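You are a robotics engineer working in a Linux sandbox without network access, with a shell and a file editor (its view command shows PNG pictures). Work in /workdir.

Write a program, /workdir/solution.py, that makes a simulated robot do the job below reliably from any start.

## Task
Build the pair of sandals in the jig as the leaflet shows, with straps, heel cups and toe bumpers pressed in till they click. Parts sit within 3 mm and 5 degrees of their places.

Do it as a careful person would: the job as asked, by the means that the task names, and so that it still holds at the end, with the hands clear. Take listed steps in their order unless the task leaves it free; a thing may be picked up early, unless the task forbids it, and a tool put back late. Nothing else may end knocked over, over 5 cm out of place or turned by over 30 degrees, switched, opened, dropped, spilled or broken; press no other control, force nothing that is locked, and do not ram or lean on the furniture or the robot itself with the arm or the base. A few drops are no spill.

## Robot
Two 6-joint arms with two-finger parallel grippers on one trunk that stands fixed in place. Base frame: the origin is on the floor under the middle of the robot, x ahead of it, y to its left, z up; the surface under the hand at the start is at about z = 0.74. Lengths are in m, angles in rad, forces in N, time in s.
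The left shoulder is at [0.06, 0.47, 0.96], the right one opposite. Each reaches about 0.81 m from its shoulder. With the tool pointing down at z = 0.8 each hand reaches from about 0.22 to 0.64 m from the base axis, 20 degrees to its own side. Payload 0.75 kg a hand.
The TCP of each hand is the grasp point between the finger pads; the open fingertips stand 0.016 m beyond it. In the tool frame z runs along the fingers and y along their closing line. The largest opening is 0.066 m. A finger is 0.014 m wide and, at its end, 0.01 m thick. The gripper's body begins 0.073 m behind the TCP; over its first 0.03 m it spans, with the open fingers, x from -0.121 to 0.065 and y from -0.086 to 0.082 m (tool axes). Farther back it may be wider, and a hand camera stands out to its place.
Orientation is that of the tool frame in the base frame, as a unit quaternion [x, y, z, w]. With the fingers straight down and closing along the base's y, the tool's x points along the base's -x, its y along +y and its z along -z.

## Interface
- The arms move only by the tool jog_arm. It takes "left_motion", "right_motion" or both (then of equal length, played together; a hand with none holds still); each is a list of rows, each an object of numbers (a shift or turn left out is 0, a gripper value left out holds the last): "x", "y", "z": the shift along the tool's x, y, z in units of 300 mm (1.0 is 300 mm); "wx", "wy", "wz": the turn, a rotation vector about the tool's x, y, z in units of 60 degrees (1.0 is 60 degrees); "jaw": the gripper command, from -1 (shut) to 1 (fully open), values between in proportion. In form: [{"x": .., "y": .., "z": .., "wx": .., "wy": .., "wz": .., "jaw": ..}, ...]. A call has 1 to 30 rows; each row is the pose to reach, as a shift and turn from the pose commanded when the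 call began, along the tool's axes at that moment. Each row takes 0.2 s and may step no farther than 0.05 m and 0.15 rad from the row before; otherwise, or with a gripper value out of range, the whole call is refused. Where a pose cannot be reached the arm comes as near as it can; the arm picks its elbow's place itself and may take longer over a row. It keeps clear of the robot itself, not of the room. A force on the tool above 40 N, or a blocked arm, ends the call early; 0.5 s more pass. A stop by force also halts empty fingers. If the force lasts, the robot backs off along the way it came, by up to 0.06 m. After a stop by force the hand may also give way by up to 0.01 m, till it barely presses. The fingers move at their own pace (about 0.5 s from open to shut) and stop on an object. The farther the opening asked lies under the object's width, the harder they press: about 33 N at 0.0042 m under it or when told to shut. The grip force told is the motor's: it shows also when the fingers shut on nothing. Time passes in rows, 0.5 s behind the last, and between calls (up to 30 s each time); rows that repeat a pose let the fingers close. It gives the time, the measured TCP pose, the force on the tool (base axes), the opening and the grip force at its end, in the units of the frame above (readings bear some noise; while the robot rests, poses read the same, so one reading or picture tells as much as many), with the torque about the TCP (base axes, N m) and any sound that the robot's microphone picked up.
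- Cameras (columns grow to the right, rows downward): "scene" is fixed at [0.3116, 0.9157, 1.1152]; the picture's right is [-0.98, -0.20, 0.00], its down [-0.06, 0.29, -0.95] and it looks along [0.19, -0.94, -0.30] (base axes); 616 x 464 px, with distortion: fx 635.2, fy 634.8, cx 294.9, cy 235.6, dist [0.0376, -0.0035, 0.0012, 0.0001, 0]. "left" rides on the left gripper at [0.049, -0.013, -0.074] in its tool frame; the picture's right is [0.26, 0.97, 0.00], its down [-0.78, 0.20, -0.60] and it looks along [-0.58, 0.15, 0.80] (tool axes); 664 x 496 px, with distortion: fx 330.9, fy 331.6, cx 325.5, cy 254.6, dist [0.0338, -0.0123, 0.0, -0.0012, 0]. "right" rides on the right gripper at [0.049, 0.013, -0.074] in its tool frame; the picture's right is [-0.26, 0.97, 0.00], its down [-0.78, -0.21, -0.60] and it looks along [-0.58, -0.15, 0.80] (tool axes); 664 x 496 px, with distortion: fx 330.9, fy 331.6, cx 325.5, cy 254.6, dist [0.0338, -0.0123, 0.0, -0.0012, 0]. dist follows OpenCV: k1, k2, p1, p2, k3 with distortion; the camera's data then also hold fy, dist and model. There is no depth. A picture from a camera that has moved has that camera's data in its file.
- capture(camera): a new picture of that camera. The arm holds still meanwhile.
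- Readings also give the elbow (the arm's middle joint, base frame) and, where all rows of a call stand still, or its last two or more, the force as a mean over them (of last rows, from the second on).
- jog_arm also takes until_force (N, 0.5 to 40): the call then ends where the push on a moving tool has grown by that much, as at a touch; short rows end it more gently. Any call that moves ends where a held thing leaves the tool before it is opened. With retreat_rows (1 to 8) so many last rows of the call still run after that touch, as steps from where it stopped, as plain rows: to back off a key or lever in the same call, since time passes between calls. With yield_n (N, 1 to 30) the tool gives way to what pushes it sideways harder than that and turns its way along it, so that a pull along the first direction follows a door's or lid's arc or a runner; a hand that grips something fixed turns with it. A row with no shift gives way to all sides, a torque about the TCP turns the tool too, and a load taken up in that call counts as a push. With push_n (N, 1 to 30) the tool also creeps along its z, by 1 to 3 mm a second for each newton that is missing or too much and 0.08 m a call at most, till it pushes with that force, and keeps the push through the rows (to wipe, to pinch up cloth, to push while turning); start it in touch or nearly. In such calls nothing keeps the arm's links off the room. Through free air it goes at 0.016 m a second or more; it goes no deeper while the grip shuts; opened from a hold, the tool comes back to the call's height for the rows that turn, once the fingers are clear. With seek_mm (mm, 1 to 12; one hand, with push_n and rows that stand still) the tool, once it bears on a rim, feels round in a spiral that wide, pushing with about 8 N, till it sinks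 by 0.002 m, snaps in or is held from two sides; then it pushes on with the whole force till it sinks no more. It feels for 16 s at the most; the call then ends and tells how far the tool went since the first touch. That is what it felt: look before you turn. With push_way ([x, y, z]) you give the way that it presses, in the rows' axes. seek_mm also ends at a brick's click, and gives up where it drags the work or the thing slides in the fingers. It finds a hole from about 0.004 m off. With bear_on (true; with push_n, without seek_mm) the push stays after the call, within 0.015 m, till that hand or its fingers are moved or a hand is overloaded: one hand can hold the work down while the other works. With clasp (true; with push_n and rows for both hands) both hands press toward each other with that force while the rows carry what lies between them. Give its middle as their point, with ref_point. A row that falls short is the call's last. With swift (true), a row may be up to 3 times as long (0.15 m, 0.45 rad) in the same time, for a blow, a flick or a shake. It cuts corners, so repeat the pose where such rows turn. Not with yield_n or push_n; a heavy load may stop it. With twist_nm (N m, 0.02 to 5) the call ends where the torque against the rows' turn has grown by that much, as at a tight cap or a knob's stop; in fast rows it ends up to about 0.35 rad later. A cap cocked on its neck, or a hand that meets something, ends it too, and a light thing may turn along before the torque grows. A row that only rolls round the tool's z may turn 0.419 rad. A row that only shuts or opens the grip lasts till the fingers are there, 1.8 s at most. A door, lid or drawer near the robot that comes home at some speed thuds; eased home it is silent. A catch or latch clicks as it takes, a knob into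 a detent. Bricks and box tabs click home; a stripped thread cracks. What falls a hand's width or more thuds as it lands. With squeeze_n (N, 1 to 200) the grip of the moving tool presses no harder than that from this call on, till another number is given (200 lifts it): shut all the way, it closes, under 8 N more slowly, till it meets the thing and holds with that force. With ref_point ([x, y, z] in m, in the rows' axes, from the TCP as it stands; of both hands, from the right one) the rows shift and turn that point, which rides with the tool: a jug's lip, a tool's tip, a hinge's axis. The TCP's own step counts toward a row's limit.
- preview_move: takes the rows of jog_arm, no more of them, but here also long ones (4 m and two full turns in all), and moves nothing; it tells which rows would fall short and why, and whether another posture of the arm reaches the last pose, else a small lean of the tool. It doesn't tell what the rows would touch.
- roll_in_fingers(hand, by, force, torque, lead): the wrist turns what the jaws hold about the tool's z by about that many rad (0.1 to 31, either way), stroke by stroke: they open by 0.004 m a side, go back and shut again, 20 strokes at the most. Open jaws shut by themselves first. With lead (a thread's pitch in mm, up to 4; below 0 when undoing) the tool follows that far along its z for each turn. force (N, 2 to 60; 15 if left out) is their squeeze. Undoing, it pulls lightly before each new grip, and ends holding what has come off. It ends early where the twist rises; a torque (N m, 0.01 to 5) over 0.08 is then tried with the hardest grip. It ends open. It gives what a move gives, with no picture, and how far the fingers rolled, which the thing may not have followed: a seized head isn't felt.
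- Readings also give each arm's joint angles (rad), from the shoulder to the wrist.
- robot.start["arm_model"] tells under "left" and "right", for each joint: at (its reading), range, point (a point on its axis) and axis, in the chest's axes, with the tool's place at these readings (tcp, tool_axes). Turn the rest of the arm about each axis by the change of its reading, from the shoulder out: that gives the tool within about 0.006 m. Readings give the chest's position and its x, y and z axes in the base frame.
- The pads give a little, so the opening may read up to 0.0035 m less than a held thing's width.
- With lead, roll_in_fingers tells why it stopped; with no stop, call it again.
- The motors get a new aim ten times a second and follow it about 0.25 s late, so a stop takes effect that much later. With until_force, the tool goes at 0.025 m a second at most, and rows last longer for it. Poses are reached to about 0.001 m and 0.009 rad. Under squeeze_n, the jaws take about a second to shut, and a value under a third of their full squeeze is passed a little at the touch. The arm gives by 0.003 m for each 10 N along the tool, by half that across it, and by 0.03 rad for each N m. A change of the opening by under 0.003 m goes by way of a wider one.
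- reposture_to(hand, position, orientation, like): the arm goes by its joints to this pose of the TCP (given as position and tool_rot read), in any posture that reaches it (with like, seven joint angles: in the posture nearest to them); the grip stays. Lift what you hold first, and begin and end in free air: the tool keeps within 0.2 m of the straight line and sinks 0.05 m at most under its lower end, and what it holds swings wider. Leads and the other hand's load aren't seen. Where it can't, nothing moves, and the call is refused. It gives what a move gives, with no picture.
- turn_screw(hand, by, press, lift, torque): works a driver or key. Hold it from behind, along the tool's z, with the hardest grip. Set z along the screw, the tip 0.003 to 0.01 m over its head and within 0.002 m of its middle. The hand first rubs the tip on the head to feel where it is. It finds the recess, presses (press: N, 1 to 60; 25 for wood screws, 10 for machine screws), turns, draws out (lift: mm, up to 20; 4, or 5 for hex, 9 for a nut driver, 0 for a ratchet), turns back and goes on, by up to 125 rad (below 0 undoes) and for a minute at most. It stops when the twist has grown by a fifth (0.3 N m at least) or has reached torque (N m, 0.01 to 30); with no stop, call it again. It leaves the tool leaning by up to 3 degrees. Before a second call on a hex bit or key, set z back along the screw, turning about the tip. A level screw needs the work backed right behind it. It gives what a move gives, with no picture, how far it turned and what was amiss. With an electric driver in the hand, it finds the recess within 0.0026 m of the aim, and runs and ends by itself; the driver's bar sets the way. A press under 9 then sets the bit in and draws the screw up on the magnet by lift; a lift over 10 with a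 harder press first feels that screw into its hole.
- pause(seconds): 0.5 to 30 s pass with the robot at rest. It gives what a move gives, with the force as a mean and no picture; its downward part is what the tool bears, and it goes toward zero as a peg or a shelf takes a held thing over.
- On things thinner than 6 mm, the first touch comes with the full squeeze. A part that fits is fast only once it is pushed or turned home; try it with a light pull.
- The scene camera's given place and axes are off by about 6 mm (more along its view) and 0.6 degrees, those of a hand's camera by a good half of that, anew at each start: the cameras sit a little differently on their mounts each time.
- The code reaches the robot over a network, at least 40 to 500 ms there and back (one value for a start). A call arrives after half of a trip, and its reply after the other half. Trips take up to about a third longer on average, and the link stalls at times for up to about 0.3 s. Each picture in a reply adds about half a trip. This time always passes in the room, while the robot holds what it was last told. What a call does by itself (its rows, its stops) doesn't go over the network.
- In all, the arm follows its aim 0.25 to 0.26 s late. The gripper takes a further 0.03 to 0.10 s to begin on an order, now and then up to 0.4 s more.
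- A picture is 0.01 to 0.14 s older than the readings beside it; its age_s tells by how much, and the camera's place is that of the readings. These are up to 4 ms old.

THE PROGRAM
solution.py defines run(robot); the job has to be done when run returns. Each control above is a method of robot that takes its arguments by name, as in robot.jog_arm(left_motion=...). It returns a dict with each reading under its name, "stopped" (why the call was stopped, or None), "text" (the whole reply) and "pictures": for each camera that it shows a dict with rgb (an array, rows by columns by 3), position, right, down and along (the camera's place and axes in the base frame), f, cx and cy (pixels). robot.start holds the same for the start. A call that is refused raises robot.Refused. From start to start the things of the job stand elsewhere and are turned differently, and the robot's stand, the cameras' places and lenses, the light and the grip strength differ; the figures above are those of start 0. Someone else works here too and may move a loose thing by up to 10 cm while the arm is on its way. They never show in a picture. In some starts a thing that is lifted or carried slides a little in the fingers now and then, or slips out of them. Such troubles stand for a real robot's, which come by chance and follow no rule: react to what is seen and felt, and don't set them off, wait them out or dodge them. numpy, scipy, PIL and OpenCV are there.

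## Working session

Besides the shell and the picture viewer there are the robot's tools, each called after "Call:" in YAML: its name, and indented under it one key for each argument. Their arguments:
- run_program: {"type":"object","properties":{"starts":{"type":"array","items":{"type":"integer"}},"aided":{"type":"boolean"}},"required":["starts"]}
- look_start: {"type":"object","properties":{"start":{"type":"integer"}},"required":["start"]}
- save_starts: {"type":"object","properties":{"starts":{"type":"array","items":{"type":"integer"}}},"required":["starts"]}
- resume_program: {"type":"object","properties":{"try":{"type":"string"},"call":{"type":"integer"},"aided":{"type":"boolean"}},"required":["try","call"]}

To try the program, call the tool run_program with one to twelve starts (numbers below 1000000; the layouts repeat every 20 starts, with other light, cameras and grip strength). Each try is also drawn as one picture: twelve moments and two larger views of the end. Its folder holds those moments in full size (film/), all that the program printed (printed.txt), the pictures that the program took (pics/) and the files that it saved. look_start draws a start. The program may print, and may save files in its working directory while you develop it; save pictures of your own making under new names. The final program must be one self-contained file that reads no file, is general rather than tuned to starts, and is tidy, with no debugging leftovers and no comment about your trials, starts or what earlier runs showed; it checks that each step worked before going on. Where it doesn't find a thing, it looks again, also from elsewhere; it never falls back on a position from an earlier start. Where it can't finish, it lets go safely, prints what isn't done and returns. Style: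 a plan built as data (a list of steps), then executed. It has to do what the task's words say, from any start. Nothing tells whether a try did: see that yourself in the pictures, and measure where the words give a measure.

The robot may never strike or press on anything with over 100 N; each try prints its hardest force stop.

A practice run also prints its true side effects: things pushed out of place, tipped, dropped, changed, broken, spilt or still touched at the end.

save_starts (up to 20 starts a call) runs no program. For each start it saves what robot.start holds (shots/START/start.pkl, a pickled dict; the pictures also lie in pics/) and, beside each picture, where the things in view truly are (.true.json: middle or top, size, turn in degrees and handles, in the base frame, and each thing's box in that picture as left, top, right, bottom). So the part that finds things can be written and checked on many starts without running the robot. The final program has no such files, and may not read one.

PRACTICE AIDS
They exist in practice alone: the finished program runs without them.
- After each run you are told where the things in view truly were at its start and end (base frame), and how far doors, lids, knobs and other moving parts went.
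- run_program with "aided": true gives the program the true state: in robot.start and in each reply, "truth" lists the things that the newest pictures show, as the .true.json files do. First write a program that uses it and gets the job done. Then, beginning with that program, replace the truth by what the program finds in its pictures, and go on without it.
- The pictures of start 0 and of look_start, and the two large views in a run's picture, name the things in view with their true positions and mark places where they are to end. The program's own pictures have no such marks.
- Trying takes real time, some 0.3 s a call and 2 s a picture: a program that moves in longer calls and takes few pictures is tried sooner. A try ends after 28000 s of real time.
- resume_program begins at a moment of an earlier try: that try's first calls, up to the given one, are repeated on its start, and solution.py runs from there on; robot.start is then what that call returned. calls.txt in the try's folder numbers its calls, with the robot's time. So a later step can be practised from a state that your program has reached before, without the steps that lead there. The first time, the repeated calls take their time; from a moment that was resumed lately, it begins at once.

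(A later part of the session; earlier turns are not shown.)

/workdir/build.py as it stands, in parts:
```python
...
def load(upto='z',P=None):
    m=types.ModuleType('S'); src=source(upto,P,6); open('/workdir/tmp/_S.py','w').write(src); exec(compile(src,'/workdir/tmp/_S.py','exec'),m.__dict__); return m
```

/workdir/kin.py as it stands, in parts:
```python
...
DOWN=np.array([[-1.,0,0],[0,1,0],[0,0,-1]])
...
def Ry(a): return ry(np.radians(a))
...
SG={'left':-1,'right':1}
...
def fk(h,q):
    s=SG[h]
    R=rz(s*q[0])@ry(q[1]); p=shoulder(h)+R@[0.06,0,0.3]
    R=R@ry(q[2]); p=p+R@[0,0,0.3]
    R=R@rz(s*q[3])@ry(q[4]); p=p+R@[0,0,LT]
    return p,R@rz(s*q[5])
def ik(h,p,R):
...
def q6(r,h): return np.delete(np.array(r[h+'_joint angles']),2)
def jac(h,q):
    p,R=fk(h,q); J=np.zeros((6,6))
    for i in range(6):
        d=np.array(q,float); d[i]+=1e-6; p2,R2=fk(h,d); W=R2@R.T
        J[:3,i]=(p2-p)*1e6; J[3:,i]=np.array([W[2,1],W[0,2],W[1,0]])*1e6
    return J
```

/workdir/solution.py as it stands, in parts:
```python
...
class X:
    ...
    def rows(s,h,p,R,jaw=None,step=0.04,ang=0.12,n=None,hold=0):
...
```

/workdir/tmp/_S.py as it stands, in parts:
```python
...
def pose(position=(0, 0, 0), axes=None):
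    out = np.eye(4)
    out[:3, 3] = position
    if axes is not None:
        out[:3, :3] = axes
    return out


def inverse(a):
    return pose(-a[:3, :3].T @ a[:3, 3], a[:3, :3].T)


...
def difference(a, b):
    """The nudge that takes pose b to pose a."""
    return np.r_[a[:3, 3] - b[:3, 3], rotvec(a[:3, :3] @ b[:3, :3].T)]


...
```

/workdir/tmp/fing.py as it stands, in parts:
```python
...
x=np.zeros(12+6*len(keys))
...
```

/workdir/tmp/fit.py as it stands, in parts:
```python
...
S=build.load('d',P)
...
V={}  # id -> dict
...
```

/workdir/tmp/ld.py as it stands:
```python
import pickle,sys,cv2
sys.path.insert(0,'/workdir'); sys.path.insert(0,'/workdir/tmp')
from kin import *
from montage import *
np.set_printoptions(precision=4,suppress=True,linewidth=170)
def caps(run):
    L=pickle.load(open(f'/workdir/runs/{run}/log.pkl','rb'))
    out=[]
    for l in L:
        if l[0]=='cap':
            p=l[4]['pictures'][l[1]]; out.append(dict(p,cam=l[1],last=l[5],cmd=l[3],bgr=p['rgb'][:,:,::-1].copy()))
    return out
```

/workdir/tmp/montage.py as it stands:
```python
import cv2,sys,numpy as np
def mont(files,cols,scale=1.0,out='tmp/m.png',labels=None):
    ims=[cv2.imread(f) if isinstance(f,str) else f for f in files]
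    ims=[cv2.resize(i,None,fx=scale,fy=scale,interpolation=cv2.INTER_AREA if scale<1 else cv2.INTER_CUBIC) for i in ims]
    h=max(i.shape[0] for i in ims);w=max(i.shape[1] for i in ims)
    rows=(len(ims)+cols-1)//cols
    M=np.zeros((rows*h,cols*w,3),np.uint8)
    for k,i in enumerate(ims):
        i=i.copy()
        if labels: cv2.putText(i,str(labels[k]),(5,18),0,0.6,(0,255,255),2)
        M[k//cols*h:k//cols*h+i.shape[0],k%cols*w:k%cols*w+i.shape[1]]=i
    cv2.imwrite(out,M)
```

View /workdir/tmp/m1.png

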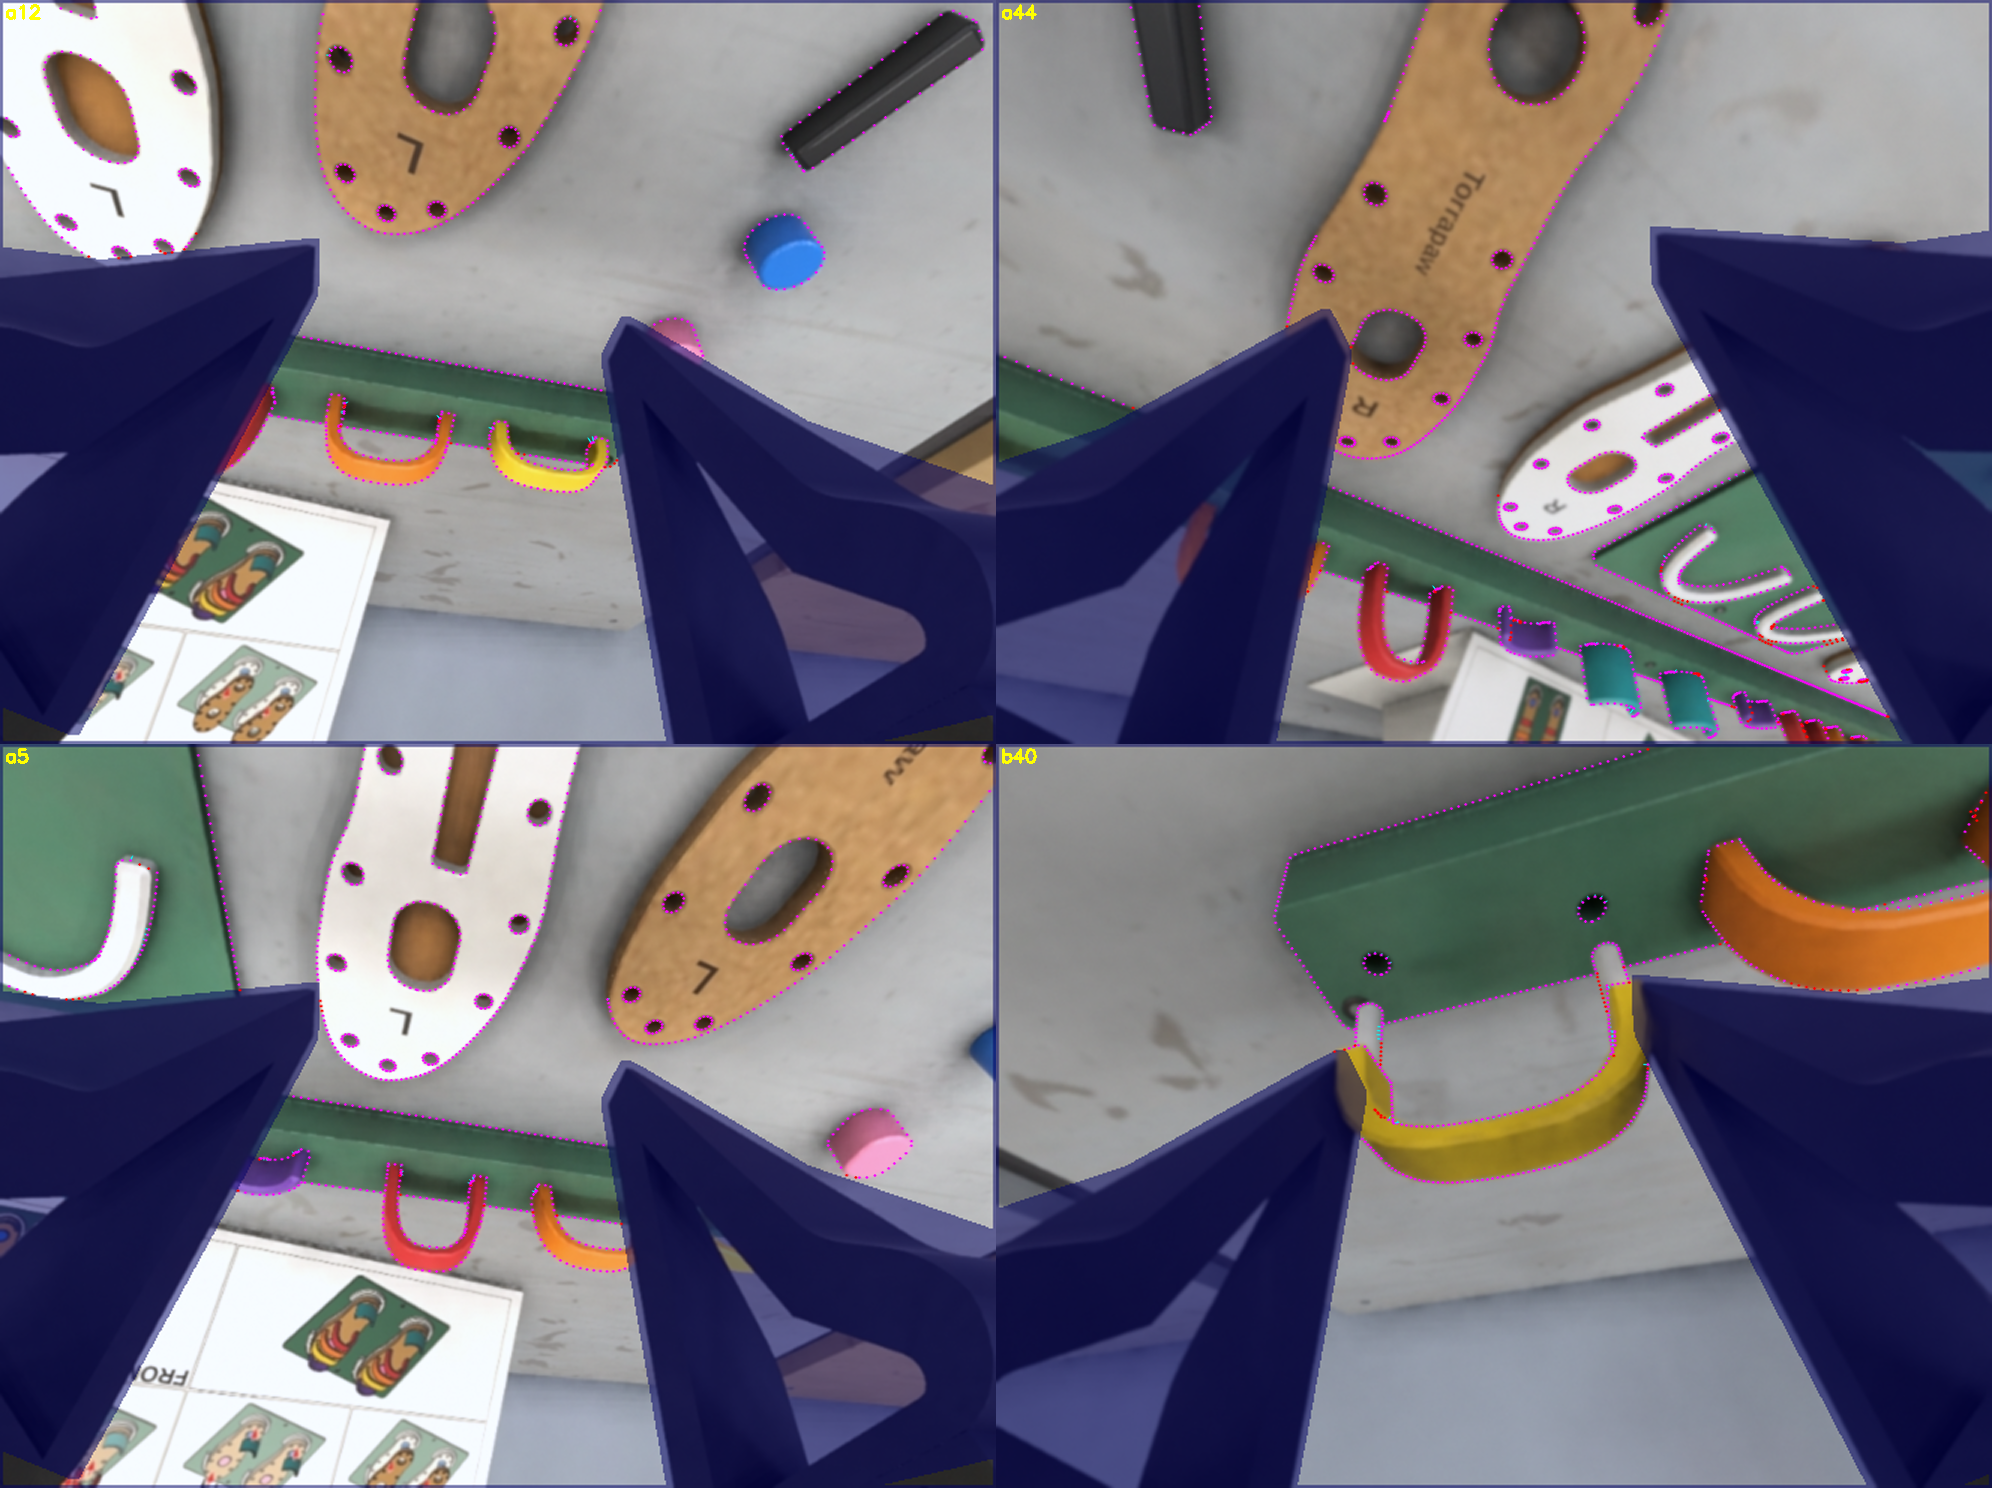

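```bash
cd /workdir; export OMP_NUM_THREADS=1 MALLOC_TRIM_THRESHOLD_=2000000000 MALLOC_MMAP_THRESHOLD_=2000000000
cd tmp; cat > cal2.py <<'E'
from fit import *
M=pickle.load(open('mounts.pkl','rb'))
def chain(h,q,x):
    p,R=fk(h,q+x[:6]); return S.pose(p,R)
for h in('left','right'):
    ids=[n for n in V if V[n]['c']['cam']==h]
    Q=np.array([q6(V[n]['c']['last'],h) for n in ids]); TT=[X[n]@S.inverse(M[h]) for n in ids]
    CM=np.array([ik(h,*V[n]['c']['cmd'][h]) if ik(h,*V[n]['c']['cmd'][h]) is not None else Q[i] for i,n in enumerate(ids)])
    E=np.array([ik(h,t[:3,3],t[:3,:3]) for t in TT])-Q
    def model(x,q,cm,use):
        g=np.array([0,np.sin(q[1]+.2)+.7*np.sin(q[1]+q[2]),np.sin(q[1]+q[2]),0,0,0]); J=jac(h,q)
        d=x[:6].copy()
        if 'c' in use: d+=-J[2]*np.r_[0,x[6:10],0]
        if 's' in use: d+=x[19:25]*(q-Q.mean(0))
        if 'p' in use: d+=x[25:31]*np.tanh((cm-q-(CM-Q).mean(0))/.003)
        p,R=fk(h,q+d)
        if 'b' in use: p=p+x[10:13]
        if 'm' in use: p=p+R@x[13:16]; R=R@S.rot(x[16:19])
        return S.pose(p,R)
    for use in('','c','cb','cbm','cbms','cbmp'):
        def f(x): return np.r_[np.concatenate([S.difference(t,model(x,q,cm,use))/([.001]*3+[.004]*3) for t,q,cm in zip(TT,Q,CM)]),x/np.r_[[.05]*6,[.05]*4,[.003]*6,[.005]*3,[.02]*6,[.01]*6]]
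        s=least_squares(f,np.zeros(31),loss='soft_l1'); r=s.fun[:-31].reshape(-1,6)*[1,1,1,.23,.23,.23]
        print(h,use.ljust(5),'rms',r.std(0).round(2),'mad',(1.48*np.median(abs(r),0)).round(2))
    print((s.x*1e3).round(1))
E
python cal2.py
```

```text
left       rms [0.8  1.62 0.38 0.28 0.2  0.21] mad [0.89 1.83 0.33 0.43 0.26 0.18]
left c     rms [0.73 1.26 0.54 0.17 0.31 0.23] mad [0.67 0.87 0.34 0.16 0.24 0.24]
left cb    rms [0.46 0.62 0.37 0.11 0.15 0.11] mad [0.29 0.62 0.36 0.09 0.14 0.09]
left cbm   rms [0.38 0.4  0.38 0.09 0.13 0.1 ] mad [0.24 0.43 0.45 0.07 0.08 0.08]
left cbms  rms [0.35 0.38 0.37 0.09 0.13 0.1 ] mad [0.28 0.35 0.38 0.07 0.08 0.1 ]
left cbmp  rms [0.37 0.39 0.38 0.09 0.13 0.1 ] mad [0.22 0.42 0.47 0.09 0.07 0.08]
[ -7.3   3.   -1.1  25.9  39.7 -63.1   2.8  -3.5   7.3   6.9   6.8   1.9   2.3  -0.9   0.3   1.4   1.9  -3.3   0.4   0.    0.   -0.   -0.    0.    0.    0.2   0.    0.
  -0.4   0.7  -0.5]
right       rms [1.36 0.88 0.79 0.19 0.15 0.13] mad [1.5  0.75 0.68 0.2  0.13 0.12]
right c     rms [1.22 0.85 0.85 0.17 0.18 0.12] mad [1.4  0.73 0.7  0.17 0.16 0.1 ]
right cb    rms [0.9  0.83 0.76 0.19 0.14 0.12] mad [0.61 0.63 0.78 0.15 0.11 0.09]
right cbm   rms [0.87 0.75 0.72 0.18 0.12 0.13] mad [0.57 0.56 0.7  0.12 0.1  0.1 ]
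right cbms  rms [0.83 0.78 0.72 0.17 0.12 0.12] mad [0.5  0.57 0.69 0.11 0.1  0.1 ]
right cbmp  rms [0.84 0.74 0.68 0.17 0.11 0.11] mad [0.35 0.51 0.57 0.1  0.1  0.09]
[ 21.3  -4.6   9.6 -69.4  -0.3  -7.2  11.5 -20.9  21.2  25.4   0.7   2.8   1.4  -0.9   0.    0.8   3.   -3.9  -0.1   0.    0.   -0.    0.    0.    0.    0.1  -0.3   0.6
   1.1   0.6  -0.6]
```

```bash
cd /workdir; cat kin.py > solution.py; cat >> solution.py <<'E'
import pickle
def run(robot):
    rng=np.random.default_rng(0); log=[]
    last=robot.start
    cmd={h:(np.array(last[h+'_position']),Rot.from_quat(last[h+'_tool_rot']).as_matrix()) for h in SG}
    def send(tag,Q):
        nonlocal last
        args={}
        for h in Q:
            p0,R0=cmd[h]; rows=[]
            for q in Q[h]:
                p,R=fk(h,q); a=R0.T@(p-p0)/0.3; b=Rot.from_matrix(R0.T@R).as_rotvec()/(np.pi/3)
                rows.append(dict(zip(('x','y','z','wx','wy','wz'),map(float,np.r_[a,b]))))
            args[h+'_motion']=rows; cmd[h]=(p,R)
        last=robot.jog_arm(**args)
        log.append((tag,Q,{k:v for k,v in last.items() if k!='pictures'}))
    base={'left':ik('left',[0.47,0.12,0.83],Ry(-22)@DOWN),'right':ik('right',[0.45,-0.14,0.83],Ry(-22)@DOWN)}
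    send('go',{h:list(np.linspace(q6(last,h),base[h],16))[1:] for h in SG})
    D=np.array([.008,.014,.007,.004,.004,.008])
    for k in range(25):
        t={h:base[h]+rng.normal(size=6)*.02 for h in SG}
        send('plain',{h:[t[h]]*2 for h in SG}); send('still',{h:[t[h]]*2 for h in SG})
    for k in range(15):
        t={h:base[h]+rng.normal(size=6)*.01 for h in SG}; s=rng.choice([-1,1],6)
        send('dither2',{h:[t[h]+s*D*a*(-1)**i for i,a in enumerate((1.6,1.4,1.2,1.0,.85,.7,.55,.4,.25,0)) for _ in(0,1)] for h in SG})
    for k in range(15):
        t={h:base[h]+rng.normal(size=6)*.01 for h in SG}; s=rng.choice([-1,1],6)
        send('dither1',{h:[t[h]+s*D*a*(-1)**i for i,a in enumerate(np.linspace(3,0,16))] for h in SG})
    for a in list(range(0,25))+list(range(24,-25,-1))+list(range(-24,10)):
        send('stair',{h:[base[h]+a*.0015] for h in SG})
    pickle.dump(log,open('log.pkl','wb'))
E
```

```text
(no output)
```

Call:
run_program:
  starts: [1,2]
  aided: true

```text
start 1: the program crashed; ended at 54 s after 42 calls; force stops 0; side effects: none; picture: runs/005_start1/film.png
truly, at the start (base frame, m): left outsole middle [0.469, 0.135, 0.746], turned 1.0 degrees; left footbed middle [0.428, 0.257, 0.746], turned 8.0 degrees; heel cushion middle [0.356, 0.366, 0.75], turned 2.0 degrees; ball cushion middle [0.415, 0.388, 0.75], turned 22.0 degrees; shank middle [0.585, 0.354, 0.747], turned -19.0 degrees; right outsole middle [0.451, -0.249, 0.746], turned 2.0 degrees; right footbed middle [0.438, -0.359, 0.746], turned 10.0 degrees; heel cushion middle [0.386, -0.485, 0.75], turned -12.0 degrees; ball cushion middle [0.437, -0.47, 0.75], turned 3.0 degrees; shank middle [0.557, -0.475, 0.747], turned 11.0 degrees; heel cup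 middle [0.64, -0.007, 0.77], turned 0.0 degrees; toe bumper middle [0.64, 0.076, 0.762], turned 0.0 degrees; instep strap middle [0.64, 0.159, 0.777], turned 0.0 degrees; middle strap middle [0.64, 0.242, 0.772], turned 0.0 degrees; toe strap middle [0.64, 0.325, 0.768], turned 0.0 degrees; heel cup middle [0.64, -0.093, 0.77], turned 0.0 degrees
truly, at the end (base frame, m): left outsole middle [0.469, 0.135, 0.746], turned 1.0 degrees; left footbed middle [0.428, 0.257, 0.746], turned 8.0 degrees; heel cushion middle [0.356, 0.366, 0.75], turned 2.0 degrees; ball cushion middle [0.415, 0.388, 0.75], turned 22.0 degrees; shank middle [0.585, 0.354, 0.747], turned -19.0 degrees; right outsole middle [0.451, -0.249, 0.746], turned 2.0 degrees; right footbed middle [0.438, -0.359, 0.746], turned 10.0 degrees; heel cushion middle [0.386, -0.485, 0.75], turned -12.0 degrees; ball cushion middle [0.437, -0.47, 0.75], turned 3.0 degrees; shank middle [0.557, -0.475, 0.747], turned 11.0 degrees; heel cup middle [0.64, -0.007, 0.77], turned 0.0 degrees; toe bumper middle [0.64, 0.076, 0.762], turned 0.0 degrees; instep strap middle [0.64, 0.159, 0.777], turned 0.0 degrees; middle strap middle [0.64, 0.242, 0.772], turned 0.0 degrees; toe strap middle [0.64, 0.325, 0.768], turned 0.0 degrees; heel cup middle [0.64, -0.093, 0.77], turned 0.0 degrees
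Traceback (most recent call last):
  File "solution.py", line 59, in run
    send('plain',{h:[t[h]]*2 for h in SG}); send('still',{h:[t[h]]*2 for h in SG})
    ~~~~^^^^^^^^^^^^^^^^^^^^^^^^^^^^^^^^^^
  File "solution.py", line 52, in send
    last=robot.jog_arm(**args)
Refused: row 1 steps farther than a row can; nothing moved

start 2: the program crashed; ended at 50 s after 42 calls; force stops 0; side effects: none; picture: runs/005_start2/film.png
truly, at the start (base frame, m): left outsole middle [0.439, 0.132, 0.746], turned -3.0 degrees; left footbed middle [0.439, 0.242, 0.746], turned 9.0 degrees; heel cushion middle [0.36, 0.371, 0.75], turned 4.0 degrees; ball cushion middle [0.477, 0.375, 0.75], turned -14.0 degrees; shank middle [0.573, 0.323, 0.747], turned 23.0 degrees; right outsole middle [0.46, -0.241, 0.746], turned -2.0 degrees; right footbed middle [0.455, -0.344, 0.746], turned -2.0 degrees; heel cushion middle [0.427, -0.468, 0.75], turned -11.0 degrees; ball cushion middle [0.479, -0.49, 0.75], turned 9.0 degrees; shank middle [0.562, -0.458, 0.747], turned -6.0 degrees; heel cup middle [0.64, -0.007, 0.77], turned 0.0 degrees; toe bumper middle [0.64, 0.076, 0.762], turned 0.0 degrees; instep strap middle [0.64, 0.159, 0.777], turned 0.0 degrees; middle strap middle [0.64, 0.242, 0.772], turned 0.0 degrees; toe strap middle [0.64, 0.325, 0.768], turned 0.0 degrees; heel cup middle [0.64, -0.093, 0.77], turned 0.0 degrees
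truly, at the end (base frame, m): left outsole middle [0.439, 0.132, 0.746], turned -3.0 degrees; left footbed middle [0.439, 0.242, 0.746], turned 9.0 degrees; heel cushion middle [0.36, 0.371, 0.75], turned 4.0 degrees; ball cushion middle [0.477, 0.375, 0.75], turned -14.0 degrees; shank middle [0.573, 0.323, 0.747], turned 23.0 degrees; right outsole middle [0.46, -0.241, 0.746], turned -2.0 degrees; right footbed middle [0.455, -0.344, 0.746], turned -2.0 degrees; heel cushion middle [0.427, -0.468, 0.75], turned -11.0 degrees; ball cushion middle [0.479, -0.49, 0.75], turned 9.0 degrees; heel cup middle [0.64, -0.007, 0.77], turned 0.0 degrees; toe bumper middle [0.64, 0.076, 0.762], turned 0.0 degrees; instep strap middle [0.64, 0.159, 0.777], turned 0.0 degrees; middle strap middle [0.64, 0.242, 0.772], turned 0.0 degrees; toe strap middle [0.64, 0.325, 0.768], turned 0.0 degrees; heel cup middle [0.64, -0.093, 0.77], turned 0.0 degrees; toe bumper middle [0.64, -0.176, 0.762], turned 0.0 degrees
Traceback (most recent call last):
  File "solution.py", line 59, in run
    send('plain',{h:[t[h]]*2 for h in SG}); send('still',{h:[t[h]]*2 for h in SG})
    ~~~~^^^^^^^^^^^^^^^^^^^^^^^^^^^^^^^^^^
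  File "solution.py", line 52, in send
    last=robot.jog_arm(**args)
Refused: row 1 steps farther than a row can; nothing moved
```

```bash
cd /workdir; sed -i 's/size=6)\*.02 for/size=6)*.011 for/; s/size=6)\*.01 for/size=6)*.006 for/; s/np.linspace(3,0,16)/np.linspace(2.2,0,16)/' solution.py
python - <<'E'
s=open('/workdir/solution.py').read()
s=s.replace("last=robot.jog_arm(**args)","last=robot.jog_arm(**args,**({'swift':True} if 0 else {}))").replace("    pickle.dump(log,open('log.pkl','wb'))","").replace("k!='pictures'}))","k!='pictures'})); pickle.dump(log,open('log.pkl','wb'))")
open('/workdir/solution.py','w').write(s)
E
```

```text
(no output)
```

Call:
run_program:
  starts: [1,2]
  aided: true

```text
start 1: the program crashed; ended at 177 s after 77 calls; force stops 0; side effects: none; picture: runs/006_start1/film.png
truly, at the start (base frame, m): left outsole middle [0.469, 0.135, 0.746], turned 1.0 degrees; left footbed middle [0.428, 0.257, 0.746], turned 8.0 degrees; heel cushion middle [0.356, 0.366, 0.75], turned 2.0 degrees; ball cushion middle [0.415, 0.388, 0.75], turned 22.0 degrees; shank middle [0.585, 0.354, 0.747], turned -19.0 degrees; right outsole middle [0.451, -0.249, 0.746], turned 2.0 degrees; right footbed middle [0.438, -0.359, 0.746], turned 10.0 degrees; heel cushion middle [0.386, -0.485, 0.75], turned -12.0 degrees; ball cushion middle [0.437, -0.47, 0.75], turned 3.0 degrees; shank middle [0.557, -0.475, 0.747], turned 11.0 degrees; heel cup middle [0.64, -0.007, 0.77], turned 0.0 degrees; toe bumper middle [0.64, 0.076, 0.762], turned 0.0 degrees; instep strap middle [0.64, 0.159, 0.777], turned 0.0 degrees; middle strap middle [0.64, 0.242, 0.772], turned 0.0 degrees; toe strap middle [0.64, 0.325, 0.768], turned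 0.0 degrees; heel cup middle [0.64, -0.093, 0.77], turned 0.0 degrees
truly, at the end (base frame, m): left outsole middle [0.469, 0.135, 0.746], turned 1.0 degrees; left footbed middle [0.428, 0.257, 0.746], turned 8.0 degrees; heel cushion middle [0.356, 0.366, 0.75], turned 2.0 degrees; ball cushion middle [0.415, 0.388, 0.75], turned 22.0 degrees; shank middle [0.585, 0.354, 0.747], turned -19.0 degrees; right outsole middle [0.451, -0.249, 0.746], turned 2.0 degrees; right footbed middle [0.438, -0.359, 0.746], turned 10.0 degrees; heel cushion middle [0.386, -0.485, 0.75], turned -12.0 degrees; ball cushion middle [0.437, -0.47, 0.75], turned 3.0 degrees; shank middle [0.557, -0.475, 0.747], turned 11.0 degrees; heel cup middle [0.64, -0.007, 0.77], turned 0.0 degrees; toe bumper middle [0.64, 0.076, 0.762], turned 0.0 degrees; instep strap middle [0.64, 0.159, 0.777], turned 0.0 degrees; middle strap middle [0.64, 0.242, 0.772], turned 0.0 degrees; toe strap middle [0.64, 0.325, 0.768], turned 0.0 degrees; heel cup middle [0.64, -0.093, 0.77], turned 0.0 degrees
Traceback (most recent call last):
  File "solution.py", line 65, in run
    send('dither1',{h:[t[h]+s*D*a*(-1)**i for i,a in enumerate(np.linspace(2.2,0,16))] for h in SG})
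    ~~~~^^^^^^^^^^^^^^^^^^^^^^^^^^^^^^^^^^^^^^^^^^^^^^^^^^^^^^^^^^^^^^^^^^^^^^^^^^^^^^^^^^^^^^^^^^^^
  File "solution.py", line 52, in send
    last=robot.jog_arm(**args,**({'swift':True} if 0 else {}))
Refused: row 2 steps farther than a row can; nothing moved

start 2: the program crashed; ended at 172 s after 77 calls; force stops 0; side effects: none; picture: runs/006_start2/film.png
truly, at the start (base frame, m): left outsole middle [0.439, 0.132, 0.746], turned -3.0 degrees; left footbed middle [0.439, 0.242, 0.746], turned 9.0 degrees; heel cushion middle [0.36, 0.371, 0.75], turned 4.0 degrees; ball cushion middle [0.477, 0.375, 0.75], turned -14.0 degrees; shank middle [0.573, 0.323, 0.747], turned 23.0 degrees; right outsole middle [0.46, -0.241, 0.746], turned -2.0 degrees; right footbed middle [0.455, -0.344, 0.746], turned -2.0 degrees; heel cushion middle [0.427, -0.468, 0.75], turned -11.0 degrees; ball cushion middle [0.479, -0.49, 0.75], turned 9.0 degrees; shank middle [0.562, -0.458, 0.747], turned -6.0 degrees; heel cup middle [0.64, -0.007, 0.77], turned 0.0 degrees; toe bumper middle [0.64, 0.076, 0.762], turned 0.0 degrees; instep strap middle [0.64, 0.159, 0.777], turned 0.0 degrees; middle strap middle [0.64, 0.242, 0.772], turned 0.0 degrees; toe strap middle [0.64, 0.325, 0.768], turned 0.0 degrees; heel cup middle [0.64, -0.093, 0.77], turned 0.0 degrees
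truly, at the end (base frame, m): left outsole middle [0.439, 0.132, 0.746], turned -3.0 degrees; left footbed middle [0.439, 0.242, 0.746], turned 9.0 degrees; heel cushion middle [0.36, 0.371, 0.75], turned 4.0 degrees; ball cushion middle [0.477, 0.375, 0.75], turned -14.0 degrees; shank middle [0.573, 0.323, 0.747], turned 23.0 degrees; right outsole middle [0.46, -0.241, 0.746], turned -2.0 degrees; right footbed middle [0.455, -0.344, 0.746], turned -2.0 degrees; heel cushion middle [0.427, -0.468, 0.75], turned -11.0 degrees; ball cushion middle [0.479, -0.49, 0.75], turned 9.0 degrees; shank middle [0.562, -0.458, 0.747], turned -6.0 degrees; heel cup middle [0.64, -0.007, 0.77], turned 0.0 degrees; toe bumper middle [0.64, 0.076, 0.762], turned 0.0 degrees; instep strap middle [0.64, 0.159, 0.777], turned 0.0 degrees; middle strap middle [0.64, 0.242, 0.772], turned 0.0 degrees; toe strap middle [0.64, 0.325, 0.768], turned 0.0 degrees; heel cup middle [0.64, -0.093, 0.77], turned 0.0 degrees
Traceback (most recent call last):
  File "solution.py", line 65, in run
    send('dither1',{h:[t[h]+s*D*a*(-1)**i for i,a in enumerate(np.linspace(2.2,0,16))] for h in SG})
    ~~~~^^^^^^^^^^^^^^^^^^^^^^^^^^^^^^^^^^^^^^^^^^^^^^^^^^^^^^^^^^^^^^^^^^^^^^^^^^^^^^^^^^^^^^^^^^^^
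  File "solution.py", line 52, in send
    last=robot.jog_arm(**args,**({'swift':True} if 0 else {}))
Refused: row 2 steps farther than a row can; nothing moved
```

```bash
cd /workdir; cat > tmp/an1.py <<'E'
from ld import *
for run in sys.argv[1:]:
  L=pickle.load(open(f'/workdir/runs/{run}/log.pkl','rb'))
  for h in SG:
    print(run,h)
    prev=None; rows={}
    for tag,Q,r in L:
        q=q6(r,h); e=(q-Q[h][-1])*1e3
        if prev is not None: rows.setdefault(tag,[]).append(np.r_[e,(Q[h][-1]-prev)*1e3,(fk(h,q)[0]-fk(h,Q[h][-1])[0])*1e3])
        prev=q
    for tag in('plain','still','dither2','dither1'):
        a=np.array(rows[tag]); print(tag.ljust(8),'mean',a[:,:6].mean(0).round(1),'sd',a[:,:6].std(0).round(1),'mm sd',a[:,12:].std(0).round(1))
    a=np.array(rows['stair']); print(a[::3,:6].T.round(0).astype(int))
E
python tmp/an1.py 006_start1 006_start2
```

```text
006_start1 left
plain    mean [  2.6   4.  -20.7  11.6  23.3 -10.2] sd [3.3 8.5 9.8 4.1 9.4 5.8] mm sd [2.5 1.8 4.6]
still    mean [  2.7   4.  -21.3  11.9  24.  -10. ] sd [3.  8.2 9.3 3.9 8.  5.7] mm sd [2.2 1.8 4.4]
dither2  mean [  2.5   4.  -24.9  14.2  29.5 -13.4] sd [1.1 1.6 1.4 2.3 2.7 2.2] mm sd [0.6 0.7 0.9]
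dither1  mean [  2.3   4.  -25.9  12.6  31.6 -13. ] sd [0.7 1.6 2.2 1.9 2.4 1.4] mm sd [0.5 0.7 0.6]Traceback (most recent call last):
  File "/workdir/tmp/an1.py", line 13, in <module>
    a=np.array(rows['stair']); print(a[::3,:6].T.round(0).astype(int))
               ~~~~^^^^^^^^^
KeyError: 'stair'
```

```bash
cd /workdir; sed -i "s/^    a=np.array(rows\['stair'\]).*//" tmp/an1.py; python tmp/an1.py 006_start1 006_start2; ls -la --time-style=full-iso runs/006_start*/ ; python - <<'E'
import sys; sys.path.insert(0,'/workdir/tmp')
from ld import *
L=pickle.load(open(f'/workdir/runs/006_start1/log.pkl','rb'))
h='left'; prev=None; rows=[]
for tag,Q,r in L:
    q=q6(r,h); e=(q-Q[h][-1])*1e3
    if tag=='plain': rows.append(np.r_[(Q[h][-1]-pc)*1e3,e])
    pc=Q[h][-1]
a=np.array(rows)
for j in range(6):
    o=np.argsort(a[:,j]); print(j,a[o,j].round().astype(int)); print(' ',a[o,6+j].round().astype(int))
E
```

```text
006_start1 left
plain    mean [  2.6   4.  -20.7  11.6  23.3 -10.2] sd [3.3 8.5 9.8 4.1 9.4 5.8] mm sd [2.5 1.8 4.6]
still    mean [  2.7   4.  -21.3  11.9  24.  -10. ] sd [3.  8.2 9.3 3.9 8.  5.7] mm sd [2.2 1.8 4.4]
dither2  mean [  2.5   4.  -24.9  14.2  29.5 -13.4] sd [1.1 1.6 1.4 2.3 2.7 2.2] mm sd [0.6 0.7 0.9]
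dither1  mean [  2.3   4.  -25.9  12.6  31.6 -13. ] sd [0.7 1.6 2.2 1.9 2.4 1.4] mm sd [0.5 0.7 0.6]
006_start1 right
plain    mean [ -1.3   3.  -18.8  16.8  19.8 -20.9] sd [3.8 9.2 7.4 3.8 5.2 5.9] mm sd [2.4 2.4 5.2]
still    mean [ -1.3   2.9 -19.1  16.8  19.7 -20.6] sd [3.5 9.1 6.8 3.6 5.  5.5] mm sd [2.2 2.1 5. ]
dither2  mean [ -2.5   3.9 -18.5  15.6  19.5 -18.9] sd [1.4 2.3 1.7 2.8 3.  2.3] mm sd [0.7 1.  1. ]
dither1  mean [ -2.    3.5 -18.8  14.1  20.7 -18.4] sd [0.9 1.6 1.4 2.5 2.6 2.5] mm sd [0.6 0.6 0.6]
006_start2 left
plain    mean [ -5.7   3.6 -22.6  16.8  21.7 -22.1] sd [4.7 8.2 7.8 5.5 6.7 8. ] mm sd [2.6 2.  4.5]
still    mean [ -5.9   3.5 -22.9  17.   22.4 -22.3] sd [4.1 8.1 7.5 4.8 6.1 7.4] mm sd [2.4 1.8 4.4]
dither2  mean [ -6.9   6.5 -24.7  17.8  25.8 -24.6] sd [1.8 2.6 2.6 2.9 3.5 2.8] mm sd [0.9 1.  1.5]
dither1  mean [ -6.4   3.3 -24.4  17.4  25.7 -24.1] sd [1.2 2.1 2.4 2.  2.8 2.8] mm sd [0.8 0.7 1. ]
006_start2 right
plain    mean [ -0.6   5.7 -17.3  13.7  16.4 -18.2] sd [ 7.9 10.   7.9  4.   7.5  8.1] mm sd [2.9 3.2 5. ]
still    mean [ -0.4   5.5 -17.6  13.8  16.4 -18. ] sd [7.4 9.6 7.4 3.8 7.  7.8] mm sd [2.5 3.  4.7]
dither2  mean [ -7.7   4.6 -15.   14.7  12.8 -23.7] sd [2.1 2.4 3.5 2.7 3.6 2.4] mm sd [1.1 1.  1.3]
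dither1  mean [ -9.    5.3 -11.8  15.9  10.8 -23.6] sd [1.5 2.3 3.5 2.7 3.7 2.5] mm sd [1.  0.8 1.3]
runs/006_start1/:
total 1816
drwxr-xr-x 4 agent agent    4096 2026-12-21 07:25:39.886767963 +0000 .
drwxr-xr-x 9 agent agent    4096 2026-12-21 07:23:29.410760208 +0000 ..
-rw-r--r-- 1 agent agent    1372 1970-01-01 00:00:00.000000000 +0000 calls.txt
drwxr-xr-x 2 agent agent    4096 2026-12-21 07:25:39.790767958 +0000 film
-rw-r--r-- 1 agent agent 1415003 1970-01-01 00:00:00.000000000 +0000 film.png
-rw-r--r-- 1 agent agent  411810 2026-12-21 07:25:09.474766156 +0000 log.pkl
drwxr-xr-x 2 agent agent    4096 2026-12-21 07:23:30.150448726 +0000 pics
-rw-r--r-- 1 agent agent     846 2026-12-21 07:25:11.106766253 +0000 printed.txt
-rw-r--r-- 1 agent agent    3295 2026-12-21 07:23:29.418978156 +0000 solution.py

runs/006_start2/:
total 1768
drwxr-xr-x 4 agent agent    4096 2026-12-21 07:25:39.326767930 +0000 .
drwxr-xr-x 9 agent agent    4096 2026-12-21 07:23:29.410760208 +0000 ..
-rw-r--r-- 1 agent agent    1372 1970-01-01 00:00:00.000000000 +0000 calls.txt
drwxr-xr-x 2 agent agent    4096 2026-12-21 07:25:39.238767925 +0000 film
-rw-r--r-- 1 agent agent 1366272 1970-01-01 00:00:00.000000000 +0000 film.png
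-rw-r--r-- 1 agent agent  411751 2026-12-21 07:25:02.370765733 +0000 log.pkl
drwxr-xr-x 2 agent agent    4096 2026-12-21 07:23:29.647921131 +0000 pics
-rw-r--r-- 1 agent agent     846 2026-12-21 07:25:03.806765819 +0000 printed.txt
-rw-r--r-- 1 agent agent    3295 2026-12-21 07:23:28.958491693 +0000 solution.py
0 [-27 -27 -25 -25 -20 -17 -12  -9  -7  -5  -5  -3  -3   0   0   0   1  14  15  16  16  19  27  33  36]
  [ 3  3  5  4  7  1  8  8  6  6  2  4  3  2  3  8  2  1  1  1 -1 -1 -3 -3 -4]
1 [-27 -22 -18 -17 -13  -6  -5  -5  -2  -1  -1  -1   3   3   5   5   6   7  11  11  11  14  16  16  19]
  [18 18 11 11 11 13 14 10 -3 -4 -2 11  8 -5 -6 -8 12  7  1  6 -3 -2 -8 -6 -6]
2 [-21 -21 -21 -16 -14 -11 -10  -7  -5  -5  -1  -1   1   1   2   5   6   7   7   8   8  15  17  17  25]
  [-18 -21   3 -14 -20 -16 -18 -12 -28  -6 -30 -30 -29 -15 -18 -25  -3 -16 -33 -29 -31 -30 -13 -34 -33]
3 [-50 -32 -31 -30 -30 -25 -17 -13 -11  -9  -9  -3  -2   1   8  11  15  17  18  20  27  27  27  29  48]
  [13 12 18  6 10 16 21 13 11  6 19 12  8  8 12 12 12 15 10  5  8  6 13 16  8]
4 [-27 -24 -15 -11  -9  -9  -8  -6  -6  -1  -1   0   1   2   4   4   4   6   9  14  14  14  14  17  21]
  [27 35 36 31 27  5 31 27 11 30 28 11  3 24 25 27 28 31 25  1 29 23 21 24 22]
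5 [-37 -15 -15 -12 -11 -11 -10  -9  -9  -8  -7  -1   0   2   4   5   6   7   8  12  13  14  21  22  40]
  [ -6  -7  -7  -4   0  -8  -8  -2  -9 -13  -1 -14  -7 -14  -9  -7  -4 -15 -20 -19 -19 -13 -14 -17 -17]
```

```bash
cd /workdir; python - <<'E'
import sys; sys.path.insert(0,'/workdir/tmp')
from ld import *
for run in('006_start1','006_start2'):
  L=pickle.load(open(f'/workdir/runs/{run}/log.pkl','rb'))
  for h in SG:
    A=[];Tq=[];DX=[];W=[]
    for tag,Q,r in L[1:]:
        if tag=='plain': continue
        q=q6(r,h); w=np.r_[r[h+'_contact_force'],r[h+'_torque']]
        A.append(q-Q[h][-1]); Tq.append(jac(h,q).T@w)
    A=np.array(A);Tq=np.array(Tq)
    print(run,h,'q',q.round(2))
    for j in range(6):
        k,b=np.polyfit(A[:,j],Tq[:,j],1); print('  j',j,'Kp',round(k,1),'corr',np.corrcoef(A[:,j],Tq[:,j])[0,1].round(2),'tau sd',Tq[:,j].std().round(3),'tau mean(dither)',Tq[25:,j].mean().round(2),Tq[25:,j].std().round(2),'range',Tq[:,j].min().round(2),Tq[:,j].max().round(2))
print(L[2][2]['text'])
E
python - <<'E'
import pickle
L=pickle.load(open('/workdir/runs/004_start0/log.pkl','rb'))
print([l[3]['text'][-700:] for l in L if l[0]=='move'][3])
E
```

```text
006_start1 left q [ 0.81  0.64  1.44 -0.36  0.85  1.02]
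  j 0 Kp 13.8 corr 0.1 tau sd 0.302 tau mean(dither) 0.0 0.22 range -1.02 0.59
  j 1 Kp 40.8 corr 0.47 tau sd 0.508 tau mean(dither) 0.24 0.33 range -0.95 1.53
  j 2 Kp 55.3 corr 0.48 tau sd 0.807 tau mean(dither) 0.28 0.57 range -1.4 1.74
  j 3 Kp 8.5 corr 0.23 tau sd 0.12 tau mean(dither) 0.05 0.09 range -0.27 0.26
  j 4 Kp 5.2 corr 0.08 tau sd 0.455 tau mean(dither) 0.11 0.31 range -0.93 1.05
  j 5 Kp 6.3 corr 0.6 tau sd 0.048 tau mean(dither) 0.0 0.04 range -0.09 0.14
006_start1 right q [ 0.8   0.56  1.6  -0.39  0.76  1.06]
  j 0 Kp 39.8 corr 0.36 tau sd 0.299 tau mean(dither) -0.18 0.29 range -0.84 0.65
  j 1 Kp 41.6 corr 0.58 tau sd 0.479 tau mean(dither) 0.26 0.28 range -0.95 1.46
  j 2 Kp 94.2 corr 0.62 tau sd 0.743 tau mean(dither) 0.19 0.48 range -1.53 1.54
  j 3 Kp 8.2 corr 0.27 tau sd 0.102 tau mean(dither) -0.02 0.09 range -0.25 0.23
  j 4 Kp 20.6 corr 0.21 tau sd 0.412 tau mean(dither) 0.06 0.25 range -1.13 0.91
  j 5 Kp 2.1 corr 0.24 tau sd 0.038 tau mean(dither) -0.0 0.03 range -0.09 0.12
006_start2 left q [ 0.8   0.64  1.44 -0.36  0.84  1.  ]
  j 0 Kp 16.0 corr 0.19 tau sd 0.268 tau mean(dither) 0.09 0.27 range -0.42 0.63
  j 1 Kp 33.3 corr 0.47 tau sd 0.434 tau mean(dither) 0.32 0.25 range -1.12 0.86
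  j 2 Kp 52.9 corr 0.42 tau sd 0.711 tau mean(dither) 0.29 0.49 range -1.35 1.35
  j 3 Kp 4.9 corr 0.17 tau sd 0.113 tau mean(dither) 0.06 0.09 range -0.2 0.25
  j 4 Kp 12.9 corr 0.16 tau sd 0.416 tau mean(dither) 0.09 0.31 range -0.88 0.83
  j 5 Kp 1.4 corr 0.2 tau sd 0.041 tau mean(dither) 0.0 0.03 range -0.1 0.09
006_start2 right q [ 0.79  0.57  1.6  -0.39  0.75  1.06]
  j 0 Kp 12.9 corr 0.26 tau sd 0.327 tau mean(dither) 0.02 0.35 range -0.66 0.9
  j 1 Kp 38.2 corr 0.6 tau sd 0.446 tau mean(dither) 0.12 0.32 range -0.94 1.5
  j 2 Kp 36.4 corr 0.32 tau sd 0.701 tau mean(dither) 0.01 0.63 range -1.18 1.62
  j 3 Kp 2.2 corr 0.07 tau sd 0.102 tau mean(dither) -0.01 0.08 range -0.28 0.22
  j 4 Kp 18.2 corr 0.27 tau sd 0.407 tau mean(dither) -0.02 0.37 range -0.79 0.76
  j 5 Kp 2.1 corr 0.31 tau sd 0.043 tau mean(dither) -0.01 0.04 range -0.08 0.09
time: 5.9
left_position: [0.4685, 0.1177, 0.8341]
left_tool_rot: [0.001, 0.982, -0.006, 0.19]
left_contact_force: [-0.3, -0.6, 2.1]
left_mean force: [0.11, -0.53, 1.64]
left_torque: [0.03, 0.03, -0.02]
left_finger_gap: 0.0662
left_finger_force: 0.1
left_joint angles: [0.808, 0.627, 0.0, 1.463, -0.374, 0.81, 1.033]
left_elbow: [0.2142, 0.31, 1.1678]
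right_position: [0.4496, -0.1348, 0.831]
right_tool_rot: [-0.007, 0.981, 0.002, 0.195]
right_contact_force: [-0.5, -0.9, 1.0]
right_mean force: [-0.85, -1.5, 1.24]
right_torque: [-0.02, 0.05, -0.08]
right_finger_gap: 0.0659
right_finger_force: 0.0
right_joint angles: [0.815, 0.559, 0.0, 1.606, -0.415, 0.74, 1.075]
right_elbow: [0.2043, -0.3174, 1.1821]
left joints allow a turn about the tool's z of: [4.014, -1.92]
right joints allow a turn about the tool's z of: [1.92, -4.014]
chest position: [-0.0002, 0.0008, 0.9603]
chest axes: [[1.0, 0.0, 0.0], [0.0, 1.0, 0.0], [0.0, 0.0, 1.0]]

left_torque: [0.01, 0.04, 0.05]
left_finger_gap: 0.066
left_finger_force: 0.0
left_joint angles: [0.583, 0.182, 0.0, 1.703, -0.014, 1.216, 0.62]
left_elbow: [0.152, 0.4091, 1.2406]
right_position: [0.3791, -0.2969, 0.9073]
right_tool_rot: [0.027, 0.999, 0.036, -0.006]
right_contact_force: [2.1, 1.6, -0.2]
right_mean force: [2.87, 2.01, -0.46]
right_torque: [-0.04, 0.03, -0.01]
right_finger_gap: 0.066
right_finger_force: 0.1
right_joint angles: [0.459, 0.119, 0.0, 1.95, 0.08, 1.052, 0.473]
right_elbow: [0.1447, -0.429, 1.2512]
right joints allow a turn about the tool's z of: [2.443, -3.491]
chest position: [-0.0006, 0.0, 0.9595]
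chest axes: [[1.0, 0.0, 0.0], [0.0, 1.0, 0.0], [0.0, 0.0, 1.0]]
```

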